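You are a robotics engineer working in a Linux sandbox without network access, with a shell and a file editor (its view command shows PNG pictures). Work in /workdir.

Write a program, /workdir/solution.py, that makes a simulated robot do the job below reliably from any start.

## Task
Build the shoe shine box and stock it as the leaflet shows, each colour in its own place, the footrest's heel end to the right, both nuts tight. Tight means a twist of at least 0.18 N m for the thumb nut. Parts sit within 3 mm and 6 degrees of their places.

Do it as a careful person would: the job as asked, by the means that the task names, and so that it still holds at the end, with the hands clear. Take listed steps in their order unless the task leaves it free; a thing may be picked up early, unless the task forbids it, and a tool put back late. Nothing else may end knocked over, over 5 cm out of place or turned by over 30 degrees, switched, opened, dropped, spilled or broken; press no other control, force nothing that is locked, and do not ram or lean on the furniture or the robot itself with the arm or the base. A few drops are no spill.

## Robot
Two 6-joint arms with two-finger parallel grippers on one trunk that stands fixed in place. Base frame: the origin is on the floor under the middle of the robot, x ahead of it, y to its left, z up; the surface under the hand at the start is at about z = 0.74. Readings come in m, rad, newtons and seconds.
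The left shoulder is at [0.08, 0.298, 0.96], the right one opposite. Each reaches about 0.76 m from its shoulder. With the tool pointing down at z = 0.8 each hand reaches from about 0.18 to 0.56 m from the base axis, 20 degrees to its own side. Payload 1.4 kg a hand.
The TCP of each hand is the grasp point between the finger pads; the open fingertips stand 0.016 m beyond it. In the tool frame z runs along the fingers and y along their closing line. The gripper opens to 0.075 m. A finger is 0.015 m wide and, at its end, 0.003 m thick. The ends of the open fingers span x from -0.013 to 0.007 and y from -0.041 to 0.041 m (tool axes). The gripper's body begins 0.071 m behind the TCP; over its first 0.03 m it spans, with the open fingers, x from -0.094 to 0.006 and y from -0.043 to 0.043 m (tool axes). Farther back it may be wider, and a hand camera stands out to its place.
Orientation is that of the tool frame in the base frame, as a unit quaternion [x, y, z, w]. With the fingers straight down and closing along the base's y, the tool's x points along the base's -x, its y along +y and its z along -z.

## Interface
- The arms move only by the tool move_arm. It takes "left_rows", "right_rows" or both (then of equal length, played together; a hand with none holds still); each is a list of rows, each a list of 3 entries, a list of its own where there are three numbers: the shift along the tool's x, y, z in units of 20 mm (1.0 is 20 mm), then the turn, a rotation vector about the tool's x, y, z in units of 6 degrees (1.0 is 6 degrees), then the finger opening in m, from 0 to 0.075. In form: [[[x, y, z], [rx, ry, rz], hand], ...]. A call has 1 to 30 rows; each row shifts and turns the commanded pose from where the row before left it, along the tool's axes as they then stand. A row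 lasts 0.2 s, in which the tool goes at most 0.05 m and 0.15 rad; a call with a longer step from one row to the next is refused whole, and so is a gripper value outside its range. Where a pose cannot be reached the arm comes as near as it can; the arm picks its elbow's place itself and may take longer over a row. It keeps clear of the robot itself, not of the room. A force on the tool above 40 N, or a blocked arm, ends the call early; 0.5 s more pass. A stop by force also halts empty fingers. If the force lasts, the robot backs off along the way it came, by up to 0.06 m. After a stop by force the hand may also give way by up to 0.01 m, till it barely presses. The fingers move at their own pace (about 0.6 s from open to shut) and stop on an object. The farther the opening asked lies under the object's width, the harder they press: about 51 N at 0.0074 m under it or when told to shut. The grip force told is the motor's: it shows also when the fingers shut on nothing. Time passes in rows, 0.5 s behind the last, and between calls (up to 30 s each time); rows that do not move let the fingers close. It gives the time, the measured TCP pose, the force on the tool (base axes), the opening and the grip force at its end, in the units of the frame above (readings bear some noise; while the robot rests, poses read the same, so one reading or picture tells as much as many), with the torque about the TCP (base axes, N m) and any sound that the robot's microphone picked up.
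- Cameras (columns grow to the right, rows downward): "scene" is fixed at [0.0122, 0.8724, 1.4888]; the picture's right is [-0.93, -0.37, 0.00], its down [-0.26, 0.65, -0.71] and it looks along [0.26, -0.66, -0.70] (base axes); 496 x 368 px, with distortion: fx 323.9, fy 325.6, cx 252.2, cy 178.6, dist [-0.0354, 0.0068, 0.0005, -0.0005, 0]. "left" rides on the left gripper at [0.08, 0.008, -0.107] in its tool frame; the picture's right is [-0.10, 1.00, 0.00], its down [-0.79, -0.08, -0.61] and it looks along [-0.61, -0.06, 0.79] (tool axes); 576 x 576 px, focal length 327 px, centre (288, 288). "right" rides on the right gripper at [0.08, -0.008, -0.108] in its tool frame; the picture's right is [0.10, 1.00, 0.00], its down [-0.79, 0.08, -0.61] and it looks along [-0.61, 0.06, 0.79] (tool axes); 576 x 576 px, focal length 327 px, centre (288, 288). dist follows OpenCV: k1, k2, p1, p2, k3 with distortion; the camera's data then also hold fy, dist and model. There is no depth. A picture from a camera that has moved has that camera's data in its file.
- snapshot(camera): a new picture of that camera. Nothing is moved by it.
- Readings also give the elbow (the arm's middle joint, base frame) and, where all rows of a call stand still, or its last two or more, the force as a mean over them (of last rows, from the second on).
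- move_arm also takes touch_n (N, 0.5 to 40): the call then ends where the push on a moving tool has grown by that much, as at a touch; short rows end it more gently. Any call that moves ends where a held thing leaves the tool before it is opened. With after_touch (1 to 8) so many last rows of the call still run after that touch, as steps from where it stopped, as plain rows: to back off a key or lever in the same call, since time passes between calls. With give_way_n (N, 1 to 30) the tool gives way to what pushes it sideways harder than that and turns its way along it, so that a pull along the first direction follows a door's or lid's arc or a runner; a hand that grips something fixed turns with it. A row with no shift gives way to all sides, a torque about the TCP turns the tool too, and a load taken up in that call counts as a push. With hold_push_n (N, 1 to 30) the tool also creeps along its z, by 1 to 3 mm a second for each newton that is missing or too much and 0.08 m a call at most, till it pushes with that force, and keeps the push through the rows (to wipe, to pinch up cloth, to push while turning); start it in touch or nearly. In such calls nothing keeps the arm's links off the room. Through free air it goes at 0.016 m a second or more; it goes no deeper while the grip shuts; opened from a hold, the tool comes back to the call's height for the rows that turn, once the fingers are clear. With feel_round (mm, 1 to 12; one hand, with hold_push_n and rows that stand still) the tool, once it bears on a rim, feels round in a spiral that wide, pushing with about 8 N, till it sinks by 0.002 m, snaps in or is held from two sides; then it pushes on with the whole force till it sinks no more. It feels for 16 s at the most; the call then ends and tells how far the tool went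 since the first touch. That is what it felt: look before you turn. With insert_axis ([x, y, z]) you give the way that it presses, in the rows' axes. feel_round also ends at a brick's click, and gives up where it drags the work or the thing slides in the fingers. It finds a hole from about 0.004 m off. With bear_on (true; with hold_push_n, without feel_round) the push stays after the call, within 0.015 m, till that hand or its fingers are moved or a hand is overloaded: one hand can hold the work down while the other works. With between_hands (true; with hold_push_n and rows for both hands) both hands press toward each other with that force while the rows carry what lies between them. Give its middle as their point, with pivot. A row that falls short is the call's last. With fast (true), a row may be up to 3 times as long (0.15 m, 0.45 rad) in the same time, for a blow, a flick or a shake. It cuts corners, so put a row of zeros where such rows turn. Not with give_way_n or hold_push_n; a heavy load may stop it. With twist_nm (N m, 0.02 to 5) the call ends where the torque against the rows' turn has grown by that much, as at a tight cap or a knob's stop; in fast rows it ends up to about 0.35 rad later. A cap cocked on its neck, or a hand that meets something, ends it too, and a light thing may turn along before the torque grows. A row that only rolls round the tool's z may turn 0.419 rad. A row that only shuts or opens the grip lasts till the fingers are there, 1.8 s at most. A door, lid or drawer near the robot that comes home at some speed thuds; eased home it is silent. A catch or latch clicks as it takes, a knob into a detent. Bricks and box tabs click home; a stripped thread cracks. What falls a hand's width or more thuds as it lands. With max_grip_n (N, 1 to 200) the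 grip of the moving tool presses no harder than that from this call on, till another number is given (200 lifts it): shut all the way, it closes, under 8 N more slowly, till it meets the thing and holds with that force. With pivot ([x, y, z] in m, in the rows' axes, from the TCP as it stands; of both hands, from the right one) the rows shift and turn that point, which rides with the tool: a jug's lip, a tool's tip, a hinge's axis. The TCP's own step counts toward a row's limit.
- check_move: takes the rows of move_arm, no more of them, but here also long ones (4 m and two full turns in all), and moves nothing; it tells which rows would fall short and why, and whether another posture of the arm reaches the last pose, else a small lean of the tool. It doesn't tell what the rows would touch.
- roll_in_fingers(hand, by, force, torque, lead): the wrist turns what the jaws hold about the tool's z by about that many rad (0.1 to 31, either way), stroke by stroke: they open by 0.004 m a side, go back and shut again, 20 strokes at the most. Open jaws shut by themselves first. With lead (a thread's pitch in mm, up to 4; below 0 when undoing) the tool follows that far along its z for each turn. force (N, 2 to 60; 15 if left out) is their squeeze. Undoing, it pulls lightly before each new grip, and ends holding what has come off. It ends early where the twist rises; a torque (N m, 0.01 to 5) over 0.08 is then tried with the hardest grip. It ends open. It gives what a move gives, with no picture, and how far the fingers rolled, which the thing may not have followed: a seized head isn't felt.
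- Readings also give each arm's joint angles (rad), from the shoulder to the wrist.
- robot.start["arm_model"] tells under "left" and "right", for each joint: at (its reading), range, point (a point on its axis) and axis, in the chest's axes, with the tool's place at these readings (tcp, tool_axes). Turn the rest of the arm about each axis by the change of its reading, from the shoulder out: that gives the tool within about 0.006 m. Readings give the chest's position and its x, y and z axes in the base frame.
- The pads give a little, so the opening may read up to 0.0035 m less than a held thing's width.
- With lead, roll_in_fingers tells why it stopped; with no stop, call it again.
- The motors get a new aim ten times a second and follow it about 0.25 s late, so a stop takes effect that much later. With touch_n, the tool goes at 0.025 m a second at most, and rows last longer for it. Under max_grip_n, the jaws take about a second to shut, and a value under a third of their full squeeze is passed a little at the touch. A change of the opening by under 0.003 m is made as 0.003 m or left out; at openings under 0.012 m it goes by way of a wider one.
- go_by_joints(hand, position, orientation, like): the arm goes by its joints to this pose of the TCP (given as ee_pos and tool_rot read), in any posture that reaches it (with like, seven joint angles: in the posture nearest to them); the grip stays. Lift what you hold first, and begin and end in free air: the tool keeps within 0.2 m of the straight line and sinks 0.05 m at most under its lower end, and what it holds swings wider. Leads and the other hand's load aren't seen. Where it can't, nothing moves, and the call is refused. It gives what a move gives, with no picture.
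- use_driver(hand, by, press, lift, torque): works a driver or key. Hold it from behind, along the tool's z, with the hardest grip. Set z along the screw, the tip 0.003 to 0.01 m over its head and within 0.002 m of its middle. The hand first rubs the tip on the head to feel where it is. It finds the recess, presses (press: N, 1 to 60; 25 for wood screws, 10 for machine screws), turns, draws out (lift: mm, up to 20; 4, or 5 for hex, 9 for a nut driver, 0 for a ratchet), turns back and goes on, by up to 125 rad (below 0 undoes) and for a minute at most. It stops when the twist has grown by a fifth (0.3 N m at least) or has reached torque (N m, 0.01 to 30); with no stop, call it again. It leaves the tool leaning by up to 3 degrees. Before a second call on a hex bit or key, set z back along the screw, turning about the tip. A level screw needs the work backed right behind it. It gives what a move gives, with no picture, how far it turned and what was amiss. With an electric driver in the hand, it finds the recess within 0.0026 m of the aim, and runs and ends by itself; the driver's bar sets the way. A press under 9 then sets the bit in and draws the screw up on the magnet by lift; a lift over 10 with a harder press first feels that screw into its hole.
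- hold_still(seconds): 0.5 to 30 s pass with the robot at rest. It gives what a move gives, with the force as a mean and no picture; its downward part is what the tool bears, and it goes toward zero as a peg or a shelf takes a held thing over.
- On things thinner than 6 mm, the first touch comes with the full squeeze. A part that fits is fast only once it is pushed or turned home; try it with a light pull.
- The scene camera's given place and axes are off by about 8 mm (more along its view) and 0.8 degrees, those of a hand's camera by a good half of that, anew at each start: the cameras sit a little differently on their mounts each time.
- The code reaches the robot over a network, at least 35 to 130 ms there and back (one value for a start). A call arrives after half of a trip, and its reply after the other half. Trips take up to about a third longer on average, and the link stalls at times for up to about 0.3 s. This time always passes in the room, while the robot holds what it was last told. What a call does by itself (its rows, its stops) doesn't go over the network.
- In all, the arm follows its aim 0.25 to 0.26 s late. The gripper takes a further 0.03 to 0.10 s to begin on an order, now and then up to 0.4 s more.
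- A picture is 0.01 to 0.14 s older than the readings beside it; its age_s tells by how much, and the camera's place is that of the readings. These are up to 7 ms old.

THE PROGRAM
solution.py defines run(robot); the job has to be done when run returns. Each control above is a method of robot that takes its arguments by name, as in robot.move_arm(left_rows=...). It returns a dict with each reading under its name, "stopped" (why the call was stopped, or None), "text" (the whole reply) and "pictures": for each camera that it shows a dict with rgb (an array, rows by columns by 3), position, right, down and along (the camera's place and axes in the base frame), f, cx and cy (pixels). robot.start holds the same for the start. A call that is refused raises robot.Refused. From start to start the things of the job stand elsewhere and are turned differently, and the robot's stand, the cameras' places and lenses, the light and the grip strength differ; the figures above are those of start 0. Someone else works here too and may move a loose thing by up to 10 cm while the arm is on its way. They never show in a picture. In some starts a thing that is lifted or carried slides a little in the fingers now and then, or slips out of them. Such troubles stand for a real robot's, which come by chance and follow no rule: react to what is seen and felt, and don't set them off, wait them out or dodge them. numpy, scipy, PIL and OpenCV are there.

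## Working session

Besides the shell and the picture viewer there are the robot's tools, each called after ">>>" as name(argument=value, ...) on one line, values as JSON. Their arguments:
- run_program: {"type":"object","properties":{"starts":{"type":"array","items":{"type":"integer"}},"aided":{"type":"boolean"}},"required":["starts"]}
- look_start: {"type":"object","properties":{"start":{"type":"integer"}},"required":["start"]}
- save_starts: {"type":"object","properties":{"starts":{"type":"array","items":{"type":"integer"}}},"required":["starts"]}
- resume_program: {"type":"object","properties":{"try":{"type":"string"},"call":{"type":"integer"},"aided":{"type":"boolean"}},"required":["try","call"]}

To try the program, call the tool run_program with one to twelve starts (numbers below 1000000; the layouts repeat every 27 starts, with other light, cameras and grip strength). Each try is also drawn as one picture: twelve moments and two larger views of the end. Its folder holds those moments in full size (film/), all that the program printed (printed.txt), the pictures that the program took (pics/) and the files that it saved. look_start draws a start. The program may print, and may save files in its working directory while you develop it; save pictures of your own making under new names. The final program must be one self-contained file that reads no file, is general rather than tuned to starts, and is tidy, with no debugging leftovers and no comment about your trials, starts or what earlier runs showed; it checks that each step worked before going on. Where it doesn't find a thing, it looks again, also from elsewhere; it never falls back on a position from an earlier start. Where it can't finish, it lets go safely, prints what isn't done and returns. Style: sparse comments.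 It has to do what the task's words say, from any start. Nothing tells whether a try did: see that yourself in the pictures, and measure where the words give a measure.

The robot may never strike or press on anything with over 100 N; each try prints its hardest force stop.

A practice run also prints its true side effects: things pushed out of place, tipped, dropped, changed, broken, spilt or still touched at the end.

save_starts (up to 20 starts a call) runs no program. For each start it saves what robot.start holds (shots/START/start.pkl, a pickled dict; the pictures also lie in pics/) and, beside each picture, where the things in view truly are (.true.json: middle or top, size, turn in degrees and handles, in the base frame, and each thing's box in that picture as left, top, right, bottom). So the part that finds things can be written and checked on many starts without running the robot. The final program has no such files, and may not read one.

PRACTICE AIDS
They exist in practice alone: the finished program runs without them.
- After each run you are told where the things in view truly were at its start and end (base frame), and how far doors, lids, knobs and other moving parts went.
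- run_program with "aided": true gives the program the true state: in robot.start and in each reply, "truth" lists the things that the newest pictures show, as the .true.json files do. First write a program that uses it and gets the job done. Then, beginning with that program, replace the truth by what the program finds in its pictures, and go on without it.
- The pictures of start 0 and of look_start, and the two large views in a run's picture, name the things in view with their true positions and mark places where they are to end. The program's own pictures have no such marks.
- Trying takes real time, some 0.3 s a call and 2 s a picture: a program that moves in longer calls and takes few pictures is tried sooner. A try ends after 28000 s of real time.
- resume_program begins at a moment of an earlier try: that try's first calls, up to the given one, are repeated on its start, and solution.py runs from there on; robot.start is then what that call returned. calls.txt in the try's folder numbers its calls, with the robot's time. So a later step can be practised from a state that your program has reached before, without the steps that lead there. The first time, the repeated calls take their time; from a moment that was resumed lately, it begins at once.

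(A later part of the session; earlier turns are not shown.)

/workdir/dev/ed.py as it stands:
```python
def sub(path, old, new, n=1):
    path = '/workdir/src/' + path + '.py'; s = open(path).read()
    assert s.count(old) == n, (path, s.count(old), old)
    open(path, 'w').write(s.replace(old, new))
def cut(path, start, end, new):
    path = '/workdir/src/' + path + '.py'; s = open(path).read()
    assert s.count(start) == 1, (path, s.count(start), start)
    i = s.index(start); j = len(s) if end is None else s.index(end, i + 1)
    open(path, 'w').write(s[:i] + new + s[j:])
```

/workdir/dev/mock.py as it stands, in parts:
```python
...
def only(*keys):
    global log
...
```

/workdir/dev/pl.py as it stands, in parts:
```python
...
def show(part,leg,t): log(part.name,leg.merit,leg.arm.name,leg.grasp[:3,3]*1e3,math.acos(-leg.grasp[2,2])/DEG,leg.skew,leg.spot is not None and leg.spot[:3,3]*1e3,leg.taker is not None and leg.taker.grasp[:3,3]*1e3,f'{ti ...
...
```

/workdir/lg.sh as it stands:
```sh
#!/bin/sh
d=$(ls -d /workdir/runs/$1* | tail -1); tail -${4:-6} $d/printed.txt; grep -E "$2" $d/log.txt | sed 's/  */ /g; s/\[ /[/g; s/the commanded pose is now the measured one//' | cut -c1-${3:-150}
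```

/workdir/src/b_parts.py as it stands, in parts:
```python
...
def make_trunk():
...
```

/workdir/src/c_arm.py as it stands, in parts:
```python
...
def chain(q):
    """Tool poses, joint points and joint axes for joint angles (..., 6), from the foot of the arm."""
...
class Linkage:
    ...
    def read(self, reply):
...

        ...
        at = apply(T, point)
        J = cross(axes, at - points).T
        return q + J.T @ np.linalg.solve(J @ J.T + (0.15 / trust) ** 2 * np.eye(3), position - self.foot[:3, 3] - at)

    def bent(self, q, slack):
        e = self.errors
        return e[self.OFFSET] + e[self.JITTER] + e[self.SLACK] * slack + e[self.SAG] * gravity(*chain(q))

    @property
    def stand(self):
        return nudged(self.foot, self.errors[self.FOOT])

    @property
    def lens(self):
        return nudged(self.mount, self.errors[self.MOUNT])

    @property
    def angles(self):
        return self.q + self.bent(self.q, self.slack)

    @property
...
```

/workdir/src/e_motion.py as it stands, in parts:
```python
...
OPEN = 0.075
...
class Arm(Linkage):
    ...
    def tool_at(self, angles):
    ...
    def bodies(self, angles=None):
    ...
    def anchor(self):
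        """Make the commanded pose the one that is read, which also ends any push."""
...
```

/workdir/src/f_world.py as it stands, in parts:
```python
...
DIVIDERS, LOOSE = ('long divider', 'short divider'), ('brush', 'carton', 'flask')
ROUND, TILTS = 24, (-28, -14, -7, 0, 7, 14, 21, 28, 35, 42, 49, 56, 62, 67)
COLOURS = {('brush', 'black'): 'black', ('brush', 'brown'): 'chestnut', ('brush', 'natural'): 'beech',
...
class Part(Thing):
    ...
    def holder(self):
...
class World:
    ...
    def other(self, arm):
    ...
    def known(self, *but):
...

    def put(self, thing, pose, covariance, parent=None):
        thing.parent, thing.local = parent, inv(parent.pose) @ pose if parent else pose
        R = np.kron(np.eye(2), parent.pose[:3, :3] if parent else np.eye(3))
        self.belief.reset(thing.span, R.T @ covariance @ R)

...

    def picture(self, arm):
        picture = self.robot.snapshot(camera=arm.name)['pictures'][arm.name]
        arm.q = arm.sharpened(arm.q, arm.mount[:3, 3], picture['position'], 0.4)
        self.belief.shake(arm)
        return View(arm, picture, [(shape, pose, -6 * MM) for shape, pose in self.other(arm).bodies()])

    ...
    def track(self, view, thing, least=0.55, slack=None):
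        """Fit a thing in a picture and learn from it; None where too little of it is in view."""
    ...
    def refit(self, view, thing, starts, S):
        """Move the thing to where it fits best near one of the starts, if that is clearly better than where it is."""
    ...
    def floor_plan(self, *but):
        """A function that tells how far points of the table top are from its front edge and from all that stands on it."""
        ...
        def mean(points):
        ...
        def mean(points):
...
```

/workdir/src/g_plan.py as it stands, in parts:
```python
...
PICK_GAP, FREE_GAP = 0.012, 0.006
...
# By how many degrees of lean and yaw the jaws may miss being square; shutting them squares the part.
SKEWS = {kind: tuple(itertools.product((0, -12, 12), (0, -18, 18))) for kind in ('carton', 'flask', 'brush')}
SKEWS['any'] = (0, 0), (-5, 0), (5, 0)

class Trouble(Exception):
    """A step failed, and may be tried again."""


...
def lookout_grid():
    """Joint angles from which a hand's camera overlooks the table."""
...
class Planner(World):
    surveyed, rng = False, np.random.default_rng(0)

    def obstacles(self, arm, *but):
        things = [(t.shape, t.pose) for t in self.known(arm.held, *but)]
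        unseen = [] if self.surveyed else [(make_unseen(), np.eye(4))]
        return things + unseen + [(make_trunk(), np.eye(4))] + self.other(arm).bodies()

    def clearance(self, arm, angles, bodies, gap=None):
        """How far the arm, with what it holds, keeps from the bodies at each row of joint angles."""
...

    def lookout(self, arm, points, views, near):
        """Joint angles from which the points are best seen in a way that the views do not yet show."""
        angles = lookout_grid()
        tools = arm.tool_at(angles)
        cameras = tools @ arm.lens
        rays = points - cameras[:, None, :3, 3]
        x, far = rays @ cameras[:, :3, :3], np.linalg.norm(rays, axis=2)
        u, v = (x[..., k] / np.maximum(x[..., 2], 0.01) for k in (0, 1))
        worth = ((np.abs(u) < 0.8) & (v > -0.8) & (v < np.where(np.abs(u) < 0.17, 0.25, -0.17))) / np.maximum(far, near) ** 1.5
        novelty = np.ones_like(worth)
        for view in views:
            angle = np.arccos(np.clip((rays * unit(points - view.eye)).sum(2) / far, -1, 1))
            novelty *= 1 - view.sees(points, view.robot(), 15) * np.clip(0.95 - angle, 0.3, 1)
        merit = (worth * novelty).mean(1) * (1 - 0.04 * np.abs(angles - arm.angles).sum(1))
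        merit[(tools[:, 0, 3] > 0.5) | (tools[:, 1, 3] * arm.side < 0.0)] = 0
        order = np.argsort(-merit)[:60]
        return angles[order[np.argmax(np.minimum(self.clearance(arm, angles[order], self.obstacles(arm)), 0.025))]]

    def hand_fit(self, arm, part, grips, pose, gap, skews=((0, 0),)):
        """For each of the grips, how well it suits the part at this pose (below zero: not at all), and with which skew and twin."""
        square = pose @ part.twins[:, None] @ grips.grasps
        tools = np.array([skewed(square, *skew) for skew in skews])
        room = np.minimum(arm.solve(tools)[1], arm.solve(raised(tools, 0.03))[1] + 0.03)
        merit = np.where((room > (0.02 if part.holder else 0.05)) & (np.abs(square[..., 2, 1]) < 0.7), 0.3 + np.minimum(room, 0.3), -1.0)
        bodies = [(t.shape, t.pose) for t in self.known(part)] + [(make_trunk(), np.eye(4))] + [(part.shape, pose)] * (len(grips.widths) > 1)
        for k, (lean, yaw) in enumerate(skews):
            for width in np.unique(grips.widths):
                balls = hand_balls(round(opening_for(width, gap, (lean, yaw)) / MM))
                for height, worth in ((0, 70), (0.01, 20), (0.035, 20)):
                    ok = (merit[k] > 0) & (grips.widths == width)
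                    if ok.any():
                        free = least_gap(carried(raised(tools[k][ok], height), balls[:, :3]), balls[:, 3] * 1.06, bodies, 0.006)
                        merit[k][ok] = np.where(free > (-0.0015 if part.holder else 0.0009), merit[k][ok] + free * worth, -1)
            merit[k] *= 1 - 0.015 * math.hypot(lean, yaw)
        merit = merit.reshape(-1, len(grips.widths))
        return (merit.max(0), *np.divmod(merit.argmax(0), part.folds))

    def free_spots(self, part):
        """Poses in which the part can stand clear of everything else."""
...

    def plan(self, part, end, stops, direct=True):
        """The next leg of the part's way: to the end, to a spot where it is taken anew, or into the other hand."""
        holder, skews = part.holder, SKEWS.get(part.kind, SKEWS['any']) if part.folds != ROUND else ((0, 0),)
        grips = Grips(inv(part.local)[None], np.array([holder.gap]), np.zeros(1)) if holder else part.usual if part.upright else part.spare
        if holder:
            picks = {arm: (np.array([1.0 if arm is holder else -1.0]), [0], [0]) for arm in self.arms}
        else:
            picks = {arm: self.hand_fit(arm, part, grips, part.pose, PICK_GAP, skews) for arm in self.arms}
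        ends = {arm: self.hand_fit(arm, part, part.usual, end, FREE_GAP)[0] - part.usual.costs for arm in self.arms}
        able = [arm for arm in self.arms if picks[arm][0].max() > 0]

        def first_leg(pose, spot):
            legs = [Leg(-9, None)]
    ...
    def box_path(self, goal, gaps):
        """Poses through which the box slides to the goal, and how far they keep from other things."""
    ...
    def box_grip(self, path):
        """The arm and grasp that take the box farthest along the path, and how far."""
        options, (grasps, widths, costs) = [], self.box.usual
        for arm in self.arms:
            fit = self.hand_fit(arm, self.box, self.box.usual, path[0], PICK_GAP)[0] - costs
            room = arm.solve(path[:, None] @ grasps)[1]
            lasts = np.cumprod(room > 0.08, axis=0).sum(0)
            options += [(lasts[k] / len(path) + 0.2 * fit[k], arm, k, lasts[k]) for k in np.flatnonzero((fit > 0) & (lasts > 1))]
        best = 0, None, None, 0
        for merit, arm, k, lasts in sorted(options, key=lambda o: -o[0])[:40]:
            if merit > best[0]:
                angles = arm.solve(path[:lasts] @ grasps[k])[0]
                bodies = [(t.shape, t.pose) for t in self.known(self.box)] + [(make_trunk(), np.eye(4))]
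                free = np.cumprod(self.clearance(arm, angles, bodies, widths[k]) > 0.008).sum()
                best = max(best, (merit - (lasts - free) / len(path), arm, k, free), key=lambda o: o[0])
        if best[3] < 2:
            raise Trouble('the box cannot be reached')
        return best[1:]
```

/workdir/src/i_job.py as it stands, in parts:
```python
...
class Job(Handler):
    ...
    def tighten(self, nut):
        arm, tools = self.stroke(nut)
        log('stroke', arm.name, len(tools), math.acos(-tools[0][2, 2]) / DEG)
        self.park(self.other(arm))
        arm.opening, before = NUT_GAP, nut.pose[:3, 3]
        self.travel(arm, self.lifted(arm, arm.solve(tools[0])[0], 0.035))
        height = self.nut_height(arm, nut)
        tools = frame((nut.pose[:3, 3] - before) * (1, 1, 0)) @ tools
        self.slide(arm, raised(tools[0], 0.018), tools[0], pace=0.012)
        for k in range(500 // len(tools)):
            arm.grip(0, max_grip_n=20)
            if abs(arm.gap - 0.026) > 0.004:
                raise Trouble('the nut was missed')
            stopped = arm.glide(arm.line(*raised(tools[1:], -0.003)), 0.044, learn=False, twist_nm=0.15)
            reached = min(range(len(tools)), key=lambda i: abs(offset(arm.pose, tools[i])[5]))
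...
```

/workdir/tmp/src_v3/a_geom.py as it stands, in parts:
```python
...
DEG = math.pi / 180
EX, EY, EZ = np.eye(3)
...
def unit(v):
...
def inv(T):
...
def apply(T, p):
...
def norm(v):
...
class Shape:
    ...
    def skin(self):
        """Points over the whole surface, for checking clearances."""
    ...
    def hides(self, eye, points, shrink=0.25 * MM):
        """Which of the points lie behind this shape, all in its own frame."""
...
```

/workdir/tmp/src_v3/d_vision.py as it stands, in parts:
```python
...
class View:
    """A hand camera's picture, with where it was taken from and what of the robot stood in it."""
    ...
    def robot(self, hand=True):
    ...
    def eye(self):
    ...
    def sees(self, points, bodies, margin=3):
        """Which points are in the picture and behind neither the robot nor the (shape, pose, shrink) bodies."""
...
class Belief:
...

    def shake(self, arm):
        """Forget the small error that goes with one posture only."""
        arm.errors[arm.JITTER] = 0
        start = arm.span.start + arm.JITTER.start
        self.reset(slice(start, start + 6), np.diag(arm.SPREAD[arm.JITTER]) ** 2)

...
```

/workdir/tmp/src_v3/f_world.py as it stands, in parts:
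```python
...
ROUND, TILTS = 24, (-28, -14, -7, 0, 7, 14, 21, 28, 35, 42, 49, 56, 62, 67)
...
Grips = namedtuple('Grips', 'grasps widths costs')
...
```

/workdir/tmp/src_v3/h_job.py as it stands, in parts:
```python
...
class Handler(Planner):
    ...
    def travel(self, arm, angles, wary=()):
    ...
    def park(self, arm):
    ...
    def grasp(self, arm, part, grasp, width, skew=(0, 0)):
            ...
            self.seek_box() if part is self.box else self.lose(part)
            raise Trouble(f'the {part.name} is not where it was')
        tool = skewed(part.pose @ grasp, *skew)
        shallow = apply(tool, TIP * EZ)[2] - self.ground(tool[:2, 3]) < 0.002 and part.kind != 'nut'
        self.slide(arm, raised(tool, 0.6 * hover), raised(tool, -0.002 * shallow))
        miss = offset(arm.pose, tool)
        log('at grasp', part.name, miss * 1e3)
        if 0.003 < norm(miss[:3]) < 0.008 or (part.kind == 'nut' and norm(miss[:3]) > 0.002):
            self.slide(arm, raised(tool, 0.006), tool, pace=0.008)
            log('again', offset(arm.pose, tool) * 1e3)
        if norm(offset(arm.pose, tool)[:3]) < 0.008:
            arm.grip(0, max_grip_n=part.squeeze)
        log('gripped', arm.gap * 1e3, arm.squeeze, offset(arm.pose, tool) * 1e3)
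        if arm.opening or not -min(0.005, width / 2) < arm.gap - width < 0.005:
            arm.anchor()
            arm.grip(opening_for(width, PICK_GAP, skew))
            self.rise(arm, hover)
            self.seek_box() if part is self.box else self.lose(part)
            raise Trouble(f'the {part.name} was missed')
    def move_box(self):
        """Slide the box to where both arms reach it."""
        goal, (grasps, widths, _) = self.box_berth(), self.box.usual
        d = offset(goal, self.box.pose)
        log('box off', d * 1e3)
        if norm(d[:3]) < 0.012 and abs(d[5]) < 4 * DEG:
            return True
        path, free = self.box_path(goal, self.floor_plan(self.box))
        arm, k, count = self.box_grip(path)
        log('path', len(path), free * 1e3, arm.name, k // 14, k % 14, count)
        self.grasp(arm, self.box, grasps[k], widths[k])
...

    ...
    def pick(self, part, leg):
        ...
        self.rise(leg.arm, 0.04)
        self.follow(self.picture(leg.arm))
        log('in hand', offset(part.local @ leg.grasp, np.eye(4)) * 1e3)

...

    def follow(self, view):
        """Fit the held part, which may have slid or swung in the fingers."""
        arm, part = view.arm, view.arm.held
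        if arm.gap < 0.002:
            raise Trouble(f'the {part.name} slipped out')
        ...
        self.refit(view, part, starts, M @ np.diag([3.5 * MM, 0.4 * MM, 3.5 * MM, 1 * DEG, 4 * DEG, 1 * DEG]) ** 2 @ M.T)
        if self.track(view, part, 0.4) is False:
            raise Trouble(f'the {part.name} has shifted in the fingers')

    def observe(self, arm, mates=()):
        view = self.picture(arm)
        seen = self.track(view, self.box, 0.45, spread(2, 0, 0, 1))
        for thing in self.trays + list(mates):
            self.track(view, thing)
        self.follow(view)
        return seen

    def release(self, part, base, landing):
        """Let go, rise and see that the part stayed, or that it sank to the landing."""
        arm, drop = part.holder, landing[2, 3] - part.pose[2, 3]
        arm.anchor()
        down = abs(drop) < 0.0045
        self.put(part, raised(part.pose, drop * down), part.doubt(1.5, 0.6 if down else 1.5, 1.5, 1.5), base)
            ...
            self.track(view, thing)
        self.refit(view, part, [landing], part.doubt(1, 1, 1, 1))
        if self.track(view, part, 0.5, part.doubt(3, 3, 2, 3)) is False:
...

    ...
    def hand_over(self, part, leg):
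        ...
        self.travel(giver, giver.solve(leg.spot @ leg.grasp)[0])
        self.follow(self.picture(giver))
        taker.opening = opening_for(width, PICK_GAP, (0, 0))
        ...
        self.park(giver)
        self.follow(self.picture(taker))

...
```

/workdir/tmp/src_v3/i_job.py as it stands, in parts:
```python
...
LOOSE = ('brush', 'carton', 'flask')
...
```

```bash
cd /workdir; for r in 020_start3 020_start14 020_start18; do ./lg.sh $r "PLAN|RESULT|seen|inch|down" 100 0 | grep -B3 -E "RESULT (.* brush|.* carton|flask)" | grep -v "^--" | awk '{printf "%s%s", $0, ($2=="RESULT"?"\n":" | ")}' | sed 's/\[[0-9]*\] //g' | cut -c1-230; done
```

```text
inch [1.5 -2.2 0.1] 4.3 [-8.8 -3.8 0. ] | inch [0.3 -0.4 0.1] 5.3 [-0. -0. 0.] | seen [0.5 -0.2 -0.2 -6.5 -12.2 -0.2] | RESULT black brush [0.7 -0.3 0.1 -5.1 -14.6 0.4]
inch [-1.1 0.8 -0. ] 3.1 [4.4 -0. -0. ] | inch [-0.3 -0.2 -0. ] 4.1 [0. -0. -0.] | seen [-0.1 -0.1 -0.5 -4.9 -13.2 1. ] | RESULT brown brush [1. -0.1 0.1 -6.7 -45.3 -2.7]
inch [0.7 -1.7 0. ] 4.1 [-5.9 -0. 0. ] | inch [-0.8 0.2 0. ] 4.2 [0. -0. 0.] | seen [-0.9 0.2 0. -3. -6.3 1.2] | RESULT natural brush [-1.4 0.6 0.4 0.8 23.9 -4.7]
inch [-1.1 0.3 0. ] 3.8 [3.4 -0. -0. ] | inch [-0.7 -0.3 0. ] 3.8 [0. -0. -0.] | seen [0.2 -0.1 -0.3 3.7 2.2 -2. ] | RESULT blue carton [2.4 0.1 -0.3 -0.8 -3.5 -4. ]
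inch [-0.4 -2.5 0. ] 4.5 [-7.8 4.3 0. ] | inch [0.1 -0.5 0. ] 4.5 [-0. 0. 0.] | seen [0.4 -0.8 -0.8 -7.7 -15.4 -0.1] | RESULT blue carton [-0.6 -0.7 -0.2 -2.8 -6.2 -2.2]
inch [0.4 -1.1 -0. ] 2.7 [-3.5 -0. -0. ] | inch [0.3 -0.6 -0. ] 2.5 [-0. -0. -0.] | seen [0.2 -0.4 -0.1 -1.3 -2.8 -2.4] | RESULT flask [0.3 -0.5 -0. -0.4 -6.8 -1.2]
inch [-1.6 1.1 0.1] 1.6 [5.5 -4.1 0. ] | inch [-0.5 -0.6 0.1] 1.6 [-0. -0. 0.] | seen [-0.2 -0.1 -0.7 -2.8 2.2 -1. ] | RESULT green carton [0.8 -0.1 -0.2 1.7 -5.6 5.5]
inch [2.3 -2.8 -0. ] 4.9 [-12.8 0. -0. ] | inch [-0.6 0.2 -0. ] 5.9 [0. -0. -0.] | seen [-0.2 -0.1 -0.5 -2.8 8. 1.1] | RESULT black brush [0.6 0.1 -0.1 2.1 25.4 -2.3]
inch [-0.9 -0.1 -0.1] 6.0 [0. -3.2 -0. ] | inch [-0.6 0. -0.1] 7.2 [0. -0. -0.] | seen [0.2 0.6 0.6 -5.9 -14.5 -5.6] | RESULT brown brush [-0.5 0.8 0.1 -2.7 2.5 -3.4]
inch [0.1 -0.8 0.1] 3.2 [-2.8 -0. 0. ] | inch [-0.2 -0.4 0.1] 3.6 [-0. -0. 0.] | seen [0.4 -0.3 0.6 -9.2 -8.6 0.7] | RESULT natural brush [0.6 -0.3 0. -2.2 -2.5 1.4]
inch [1. -2.4 -0. ] 3.0 [-10.1 -0. -0. ] | inch [-0. 0.8 -0. ] 4.8 [0. 0. -0.] | seen [-0.1 0.3 1. -2.3 -1.8 -1.2] | RESULT blue carton [0.6 1.2 -0.2 10.9 -2.8 -8.6]
inch [1.4 0.1 0.1] 2.3 [-0. 5.4 0. ] | inch [1.1 -0.3 0.1] 1.8 [-3.9 0. 0. ] | seen [1.6 -1. 0.7 -7.2 -6.1 2.6] | RESULT flask [1.5 -1.3 -0.1 0. -4. 6. ]
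inch [-0.2 1. 0. ] 4.5 [3.3 -0. 0. ] | inch [0.1 0.5 0.1] 4.4 [0. 0. 0.] | seen [-1.1 1.5 0.3 4.5 17.1 6.6] | RESULT green carton [1. 2. -0.5 8.1 -3.7 2.1]
inch [2.1 -3. 0. ] 0.9 [-13.1 0. 0. ] | inch [2.8 -2.5 -0. ] 0.9 [-13. 6.5 -0. ] | seen [1.8 -3.1 0.5 -7.2 -2.4 -0. ] | RESULT flask [1.5 -3.1 -0. 2.8 -7.1 1.3]
inch [2.8 -1.9 -0. ] -0.4 [-12.5 11.5 -0. ] | inch [2.9 -1.9 -0. ] -0.2 [-12.8 11.6 -0. ] | seen [2.7 -1.7 -0.1 -4.4 -8.2 -3. ] | RESULT flask [2.3 -1.3 -0.1 -0.1 2. -0.3]
inch [0.5 -1.1 -0. ] 8.1 [-4.2 -0. -0. ] | inch [0.2 -0.4 -0. ] 9.3 [-0. 0. -0.] | seen [1. -0.3 0.7 -9. -6.1 0.6] | RESULT flask [0.7 -0.2 -0.3 1.9 -6. -0.7]
inch [-0.1 -1.3 -0. ] 7.8 [-3.7 -0. -0. ] | inch [-0.7 -0.4 -0. ] 8.4 [-0. -0. -0.] | seen [-0.4 -0.9 0.7 -10.4 5.4 -5. ] | RESULT green carton [0.2 -1. -0.8 -0.2 -7.5 1.2]
inch [1. -0.2 -0. ] 3.7 [-3. 0. -0.] | inch [0. 0.6 -0. ] 3.7 [0. 0. -0.] | seen [-0.1 0.1 0.1 -8.9 1.5 0.3] | RESULT black brush [-0.5 -0.3 0. -1.5 -2.5 -2.3]
inch [-0.7 1. -0.1] 2.9 [4.2 0. -0. ] | inch [-0.1 -0.1 -0. ] 2.9 [0. -0. -0.] | seen [1.3 -1. -0.4 -4. -15. -1.8] | RESULT brown brush [1.6 -0.8 -0. -5.2 -11.7 -4. ]
inch [-0.7 -0.5 -0. ] 2.7 [-0. -3.7 -0. ] | inch [-0.5 -0.4 -0. ] 2.7 [-0. -0. -0.] | seen [-0.1 0. -0. -4.6 -1.4 -2.6] | RESULT natural brush [-0.2 0.1 -0. -3.1 4.2 -4.6]
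inch [0.8 0.9 -0.1] 3.1 [0. 5.6 -0. ] | inch [0.1 0.6 -0.1] 2.9 [0. 0. -0.] | seen [-1. -0.3 0.6 -1.5 9.3 -2.3] | RESULT blue carton [0.5 -0.3 -0.4 4. -4. 7.2]
inch [3.2 -3.8 -0. ] 2.1 [-16.9 0. -0. ] | inch [1.6 -1.7 0. ] 2.3 [-8.2 0. 0. ] | seen [1.6 -2.1 -0.4 -6. -0.8 1.1] | RESULT flask [2.4 -1.7 -0.2 3.3 -2.7 -1.7]
inch [1.5 -2.2 -0. ] 2.9 [-8.4 -0. -0. ] | inch [-0.5 -0. -0. ] 2.3 [0. -0. -0.] | seen [-0.3 -0. -0.6 -6.3 -2. -0.4] | RESULT flask [-0.2 0.2 -0.2 0.5 1.3 -2.4]
inch [-1.9 0.6 0.2] 2.6 [3.7 -6.6 0. ] | inch [0.3 0. 0.2] 2.7 [-0. 0. 0.] | seen [1.4 -0.3 -1.1 -4.4 -12.2 6.8] | RESULT green carton [2.7 0.1 -0.4 3.3 -4.7 6.6]
inch [-0.8 -0.7 0.1] 4.0 [-0. -4.7 0. ] | inch [-0.8 -0.7 0.1] 4.0 [-0. -4.7 0. ] | seen [-1.5 -1. -0.8 -9.1 1.4 4.4] | RESULT green carton [-0.5 -0.9 -0.2 -1.8 -6.4 7.4]
```

```bash
cd /workdir; for f in $(grep -l -E "left the tool|slipped" runs/0*/log.txt); do echo $f; grep -B4 -E "said.*left the tool|slipped" $f | grep -E "grip|in hand|left the tool|slipped|PLAN" | cut -c1-120; done; grep -h -E "not where|had moved|missed" runs/0*/log.txt | cut -c1-100 | head; sed -n '652,656p' runs/020_start14/calls.txt;  sed -n '319,322p' runs/020_start3/calls.txt; sed -n 1,40p src/a_geom.py
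```

```text
runs/016_start14/log.txt
[505] gripped 25.4 60.1 [ 0.1 -0.4  0.1 -3.2 -3.1 -0.9]
[506]   said move_arm stopped in row 4 (left hand): the held thing left the tool; the commanded pose is now the measured
runs/016_start26/log.txt
[247] gripped 38.8 54.8 [ 1.1  0.3 -0.6  4.3 -1.2  2.8]
[249] in hand [ 1.2  0.  -0.6 -0.3 -3.7  0. ]
[250]   said move_arm stopped in row 7 (right hand): the held thing left the tool; the commanded pose is now the measure
runs/020_start14/log.txt
[653] gripped 38.7 59.9 [-1.   0.9  0.5  4.9  1.1  3. ]
[654]   said move_arm stopped in row 6 (right hand): the held thing left the tool; the commanded pose is now the measure
runs/020_start3/log.txt
[319] gripped 46.9 10.4 [ 0.1  0.   2.2 -0.2  0.9  0.5]
[320]   said move_arm stopped in row 7 (left hand): the held thing left the tool; the commanded pose is now the measured
[515] FAIL nut Trouble('the nut is not where it was')
[189] FAIL blue carton Trouble('the blue carton was missed')
[219] FAIL green carton Trouble('the green carton was missed')
[584] FAIL nut Trouble('the nut is not where it was')
[272] FAIL nut Trouble('the nut is not where it was')
[440] TROUBLE short divider the box had moved
[506] TROUBLE short divider the short divider is not where it was
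[884] TROUBLE upright the upright is not where it was
[965] TROUBLE upright the upright is not where it was
652 1240.8 s move_arm
653 1241.8 s move_arm
654 1243.5 s move_arm
655 1244.3 s go_by_joints
656 1245.1 s go_by_joints
319 632.1 s move_arm
320 635.3 s move_arm
321 636.0 s go_by_joints
322 636.8 s go_by_joints
import itertools
import math
import re
from collections import namedtuple
from functools import cache, cached_property

import cv2
import numpy as np
from scipy.spatial import ConvexHull
from scipy.spatial.transform import Rotation

cv2.setNumThreads(1)

MM = 0.001
DEG = math.pi / 180
EX, EY, EZ = np.eye(3)


# ---------------------------------------------------------------- frames

def unit(v):
    v = np.asarray(v, float)
    return v / np.maximum(np.linalg.norm(v, axis=-1, keepdims=True), 1e-12)


def cross(a, b):
    a, b = np.asarray(a), np.asarray(b)
    return a[..., [1, 2, 0]] * b[..., [2, 0, 1]] - a[..., [2, 0, 1]] * b[..., [1, 2, 0]]


def turn(w):
    return cv2.Rodrigues(np.asarray(w, float))[0]


def turn_of(R):
    w = np.array([R[2, 1] - R[1, 2], R[0, 2] - R[2, 0], R[1, 0] - R[0, 1]]) / 2
    s, c = math.sqrt(w @ w), (R[0, 0] + R[1, 1] + R[2, 2] - 1) / 2
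    if c < -0.9:
        return Rotation.from_matrix(R).as_rotvec()
    return w * (math.atan2(s, c) / s if s > 1e-9 else 1.0)
```

```bash
cd /workdir; export OMP_NUM_THREADS=1 OPENBLAS_NUM_THREADS=1; cat > tmp/e.py <<'E'
exec(open('dev/ed.py').read())
# contact pictures
sub('d_vision',"""    def shake(self, arm):
        \"\"\"Forget the small error that goes with one posture only.\"\"\"""","""    def shake(self, arm, scale=1):
        \"\"\"Forget the small error that goes with one posture only.\"\"\"""")
sub('d_vision',"np.diag(arm.SPREAD[arm.JITTER]) ** 2","np.diag(scale * arm.SPREAD[arm.JITTER]) ** 2")
sub('f_world',"def picture(self, arm):","def picture(self, arm, strained=False):")
sub('f_world',"""        self.belief.shake(arm)
        return View(""","""        self.belief.shake(arm, 2.5 if strained else 1)
        return View(""")
sub('h_job',"""    def observe(self, arm, mates=()):
        view = self.picture(arm)
""","""    def observe(self, arm, mates=(), strained=False):
        view = self.picture(arm, strained)
""")
# lookout with occlusion and side
cut('g_plan',"    def lookout(self","    def hand_fit(",'''    def lookout(self, arm, points, views, near, face=None):
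        """Joint angles from which the points, or their face, are best seen in a way that the views do not yet show."""
        angles = lookout_grid()
        tools = arm.tool_at(angles)
        cameras = tools @ arm.lens
        rays = points - cameras[:, None, :3, 3]
        x, far = rays @ cameras[:, :3, :3], np.linalg.norm(rays, axis=2)
        u, v = (x[..., k] / np.maximum(x[..., 2], 0.01) for k in (0, 1))
        worth = ((np.abs(u) < 0.8) & (v > -0.8) & (v < np.where(np.abs(u) < 2.3 * arm.opening, 0.25, -0.17))) / np.maximum(far, near) ** 1.5
        if face is not None:
            worth *= (rays @ face / far) ** 2
        for view in views:
            angle = np.arccos(np.clip((rays * unit(points - view.eye)).sum(2) / far, -1, 1))
            worth *= 1 - view.sees(points, view.robot(), 15) * np.clip(0.95 - angle, 0.3, 1)
        merit = worth.mean(1) * (1 - 0.04 * np.abs(angles - arm.angles).sum(1))
        merit[(tools[:, 0, 3] > 0.5) | (tools[:, 1, 3] * arm.side < 0.0)] = 0
        order = np.argsort(-merit)[:240]
        free = np.minimum(self.clearance(arm, angles[order], self.obstacles(arm), arm.opening), 0.025)
        order = order[free >= free.max()][:30]

        def unhidden(k):
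            hidden = [shape.hides(apply(inv(T), cameras[k, :3, 3]), apply(inv(T), points), 0) for shape, T in self.other(arm).bodies()]
            return merit[k] * (1 - np.any(hidden, 0).mean())

        return angles[max(order, key=unhidden)]

''')
sub('h_job',"""        self.park(self.other(arm))
        for _ in range(count):
""","""        self.park(self.other(arm))
        arm.opening = 0.0 if arm.held else OPEN
        for _ in range(count):
""")
# daring
sub('g_plan',"surveyed, rng = False, np.random.default_rng(0)","surveyed, daring, rng = False, False, np.random.default_rng(0)")
sub('g_plan',"""        merit = np.where((room > (0.02 if part.holder else 0.05))""","""        least_room, least_free = (0.02, -0.0015) if part.holder or self.daring else (0.05, 0.0009)
        merit = np.where((room > least_room)""")
sub('g_plan',"np.where(free > (-0.0015 if part.holder else 0.0009),","np.where(free > least_free,")
sub('g_plan',"""        holder, skews = part.holder, SKEWS.get(part.kind, SKEWS['any']) if part.folds != ROUND else ((0, 0),)
        grips = Grips(inv(part.local)[None], np.array([holder.gap]), np.zeros(1)) if holder else part.usual if part.upright else part.spare
""","""        holder, (grips, skews) = part.holder, self.choices(part)
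""")
sub('g_plan',"""    def plan(self, part""",'''    def choices(self, part):
        """The grips and skews with which the part may be taken as it lies."""
        if part.holder:
            return Grips(inv(part.local)[None], np.array([part.holder.gap]), np.zeros(1)), SQUARE
        skews = SQUARE if part.folds == ROUND and part.upright else WIDE if part.kind in LOOSE or self.daring else SLIGHT
        return part.usual if part.upright and not self.daring else part.spare, skews

    def blocker(self, part, end):
        """A part that has to be set aside before a hand can take this one, or put it at the end."""
        movable = [p for p in self.known(part) if p in self.parts and (p.seat is None or p.kind in STOCK)]
        for pose, gap, (grips, skews) in ((part.pose, PICK_GAP, self.choices(part)), (end, FREE_GAP, (part.usual, SQUARE))):
            middle = apply(pose, part.shape.middle)
            near = sorted(movable, key=lambda p: np.linalg.norm(apply(p.pose, p.shape.skin) - middle - 0.03 * EZ, axis=1).min())[:4]
            for gone in itertools.chain(*(itertools.combinations(near, n) for n in range(3))):
                if any(self.hand_fit(arm, part, grips, pose, gap, skews, gone)[0].max() > 0 for arm in self.arms):
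                    if gone:
                        return gone[0]
                    break

    def roomy_spots(self, part):
        spots = self.free_spots(part)
        out = np.min([np.linalg.norm(spots[:, :2, 3] - arm.stand[:2, 3], axis=1) for arm in self.arms], 0)
        cost = 0.5 * np.abs(out - 0.35) + 0.1 * np.linalg.norm(spots[:, :2, 3] - part.pose[:2, 3], axis=1) + self.rng.uniform(0, 0.02, len(spots))
        return spots[np.argsort(cost - np.minimum(self.floor_plan(part)(spots[:, :3, 3]), 0.11))[:20]]

    def plan(self, part''')
cut('g_plan',"SKEWS = {kind","\n\nclass Trouble","""SQUARE, SLIGHT, WIDE = ((0, 0),), ((0, 0), (-5, 0), (5, 0)), tuple(itertools.product((0, -12, 12), (0, -18, 18)))
""")
sub('g_plan',"gap, skews=((0, 0),)):","gap, skews=SQUARE, gone=()):")
sub('g_plan',"for t in self.known(part)] + [(make_trunk(), np.eye(4))] + [(part.shape, pose)]","for t in self.known(part, *gone)] + [(make_trunk(), np.eye(4))] + [(part.shape, pose)]")
sub('f_world',"ROUND, TILTS =","STOCK = LOOSE + ('jar', 'dauber')\nROUND, TILTS =")
# box with cargo
sub('h_job',"""        path, free = self.box_path(goal, self.floor_plan(self.box))""","""        path, free = self.box_path(goal, self.floor_plan(self.box, *self.cargo))""")
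sub('g_plan',"for t in self.known(self.box)] +","for t in self.known(self.box, *self.cargo)] +")
sub('f_world',"""    def put(self, thing""","""    @property
    def cargo(self):
        return [p for p in self.parts if p.parent is self.box]

    def put(self, thing""")
sub('h_job',"""abs(d[5]) < 4 * DEG:
            return True""","""abs(d[5]) < 4 * DEG:
            self.berth = self.box.pose
            return True""")
# release
sub('h_job',"""    def release(self, part, base, landing):
        \"\"\"Let go, rise and see that the part stayed, or that it sank to the landing.\"\"\"
        arm, drop = part.holder, landing[2, 3] - part.pose[2, 3]
        arm.anchor()
""","""    def look_across(self, part, mates):
        \"\"\"Let the other hand's camera tell what the holder's hardly can: how far off the part is, and how it is tilted.\"\"\"
        arm, across = self.other(part.holder), part.holder.pose[:3, 1]
        arm.opening = OPEN
        self.travel(arm, self.lookout(arm, apply(part.pose, part.shape.skin[:30]), [], 0.16, across))
        view = self.picture(arm)
        if self.track(view, self.box, 0.45):
            for thing in mates:
                self.track(view, thing)
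            self.follow(view, part)
        self.park(arm)

    def release(self, part, base, *landings):
        \"\"\"Let go, rise and see that the part stayed, or that it sank to one of the landings.\"\"\"
        arm, drop = part.holder, landings[0][2, 3] - part.pose[2, 3]
""")
sub('h_job',"self.refit(view, part, [landing],","self.refit(view, part, landings,")
sub('h_job',"""pace=0.008)
        self.release(part, None, spot)""","""pace=0.008)
        arm.anchor()
        self.release(part, None, spot)""")
sub('h_job',"""    def follow(self, view):
        \"\"\"Fit the held part, which may have slid or swung in the fingers.\"\"\"
        arm, part = view.arm, view.arm.held
""","""    def follow(self, view, part):
        \"\"\"Fit a held part, which may have slid or swung in the fingers.\"\"\"
        arm = part.holder
""")
sub('h_job',"if self.track(view, part, 0.4) is False:","if self.track(view, part, 0.4) is False and view.arm is arm:")
sub('h_job',"self.follow(self.picture(leg.arm))","self.follow(self.picture(leg.arm), part)")
sub('h_job',"self.follow(self.picture(giver))","self.follow(self.picture(giver), part)")
sub('h_job',"self.follow(self.picture(taker))","self.follow(self.picture(taker), part)")
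sub('h_job',"        self.follow(view)\n","        self.follow(view, arm.held)\n")
E
python3 tmp/e.py; sed -n '/def hides/,/^    def [a-z]*(/p' src/a_geom.py | head -30; grep -n -A6 -E "^def (raised|shifted|nudged|offset|flat)" src/a_geom.py | grep -v "^--" | grep -v -E "^[0-9]+-$"
```

```text
    def hides(self, eye, points, shrink=0.25 * MM):
        """Which of the points lie behind this shape, all in its own frame."""
        ray, to = points - eye, self.middle - eye
        k = np.clip(ray @ to / (ray * ray).sum(1), 0, 1)
        hidden = np.linalg.norm(ray * k[:, None] - to, axis=1) < self.reach - shrink
        if hidden.any():
            hidden[hidden] = self.entry(eye, points[hidden], shrink).min(0) < 1
        return hidden

    def distance(self, points):
51:def flat(x, y, z, yaw=0.0):
52-    return frame((x, y, z), turn(EZ * yaw))
55-def inv(T):
56-    R = T[:3, :3].T
57-    return frame(-R @ T[:3, 3], R)
68:def raised(T, height):
69-    T = np.array(T)
70-    T[..., 2, 3] += height
71-    return T
74:def shifted(T, d):
75-    return frame(T[:3, 3] + d, T[:3, :3])
78:def nudged(T, d):
79-    """T shifted by d[:3] and turned about its own origin by d[3:], in the parent's axes."""
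80-    return frame(T[:3, 3] + d[:3], turn(d[3:]) @ T[:3, :3])
83:def offset(A, B):
84-    """The nudge that takes B to A."""
85-    return np.concatenate([A[:3, 3] - B[:3, 3], turn_of(A[:3, :3] @ B[:3, :3].T)])
88-def yaw_of(T):
89-    return math.atan2(T[1, 0], T[0, 0])
```

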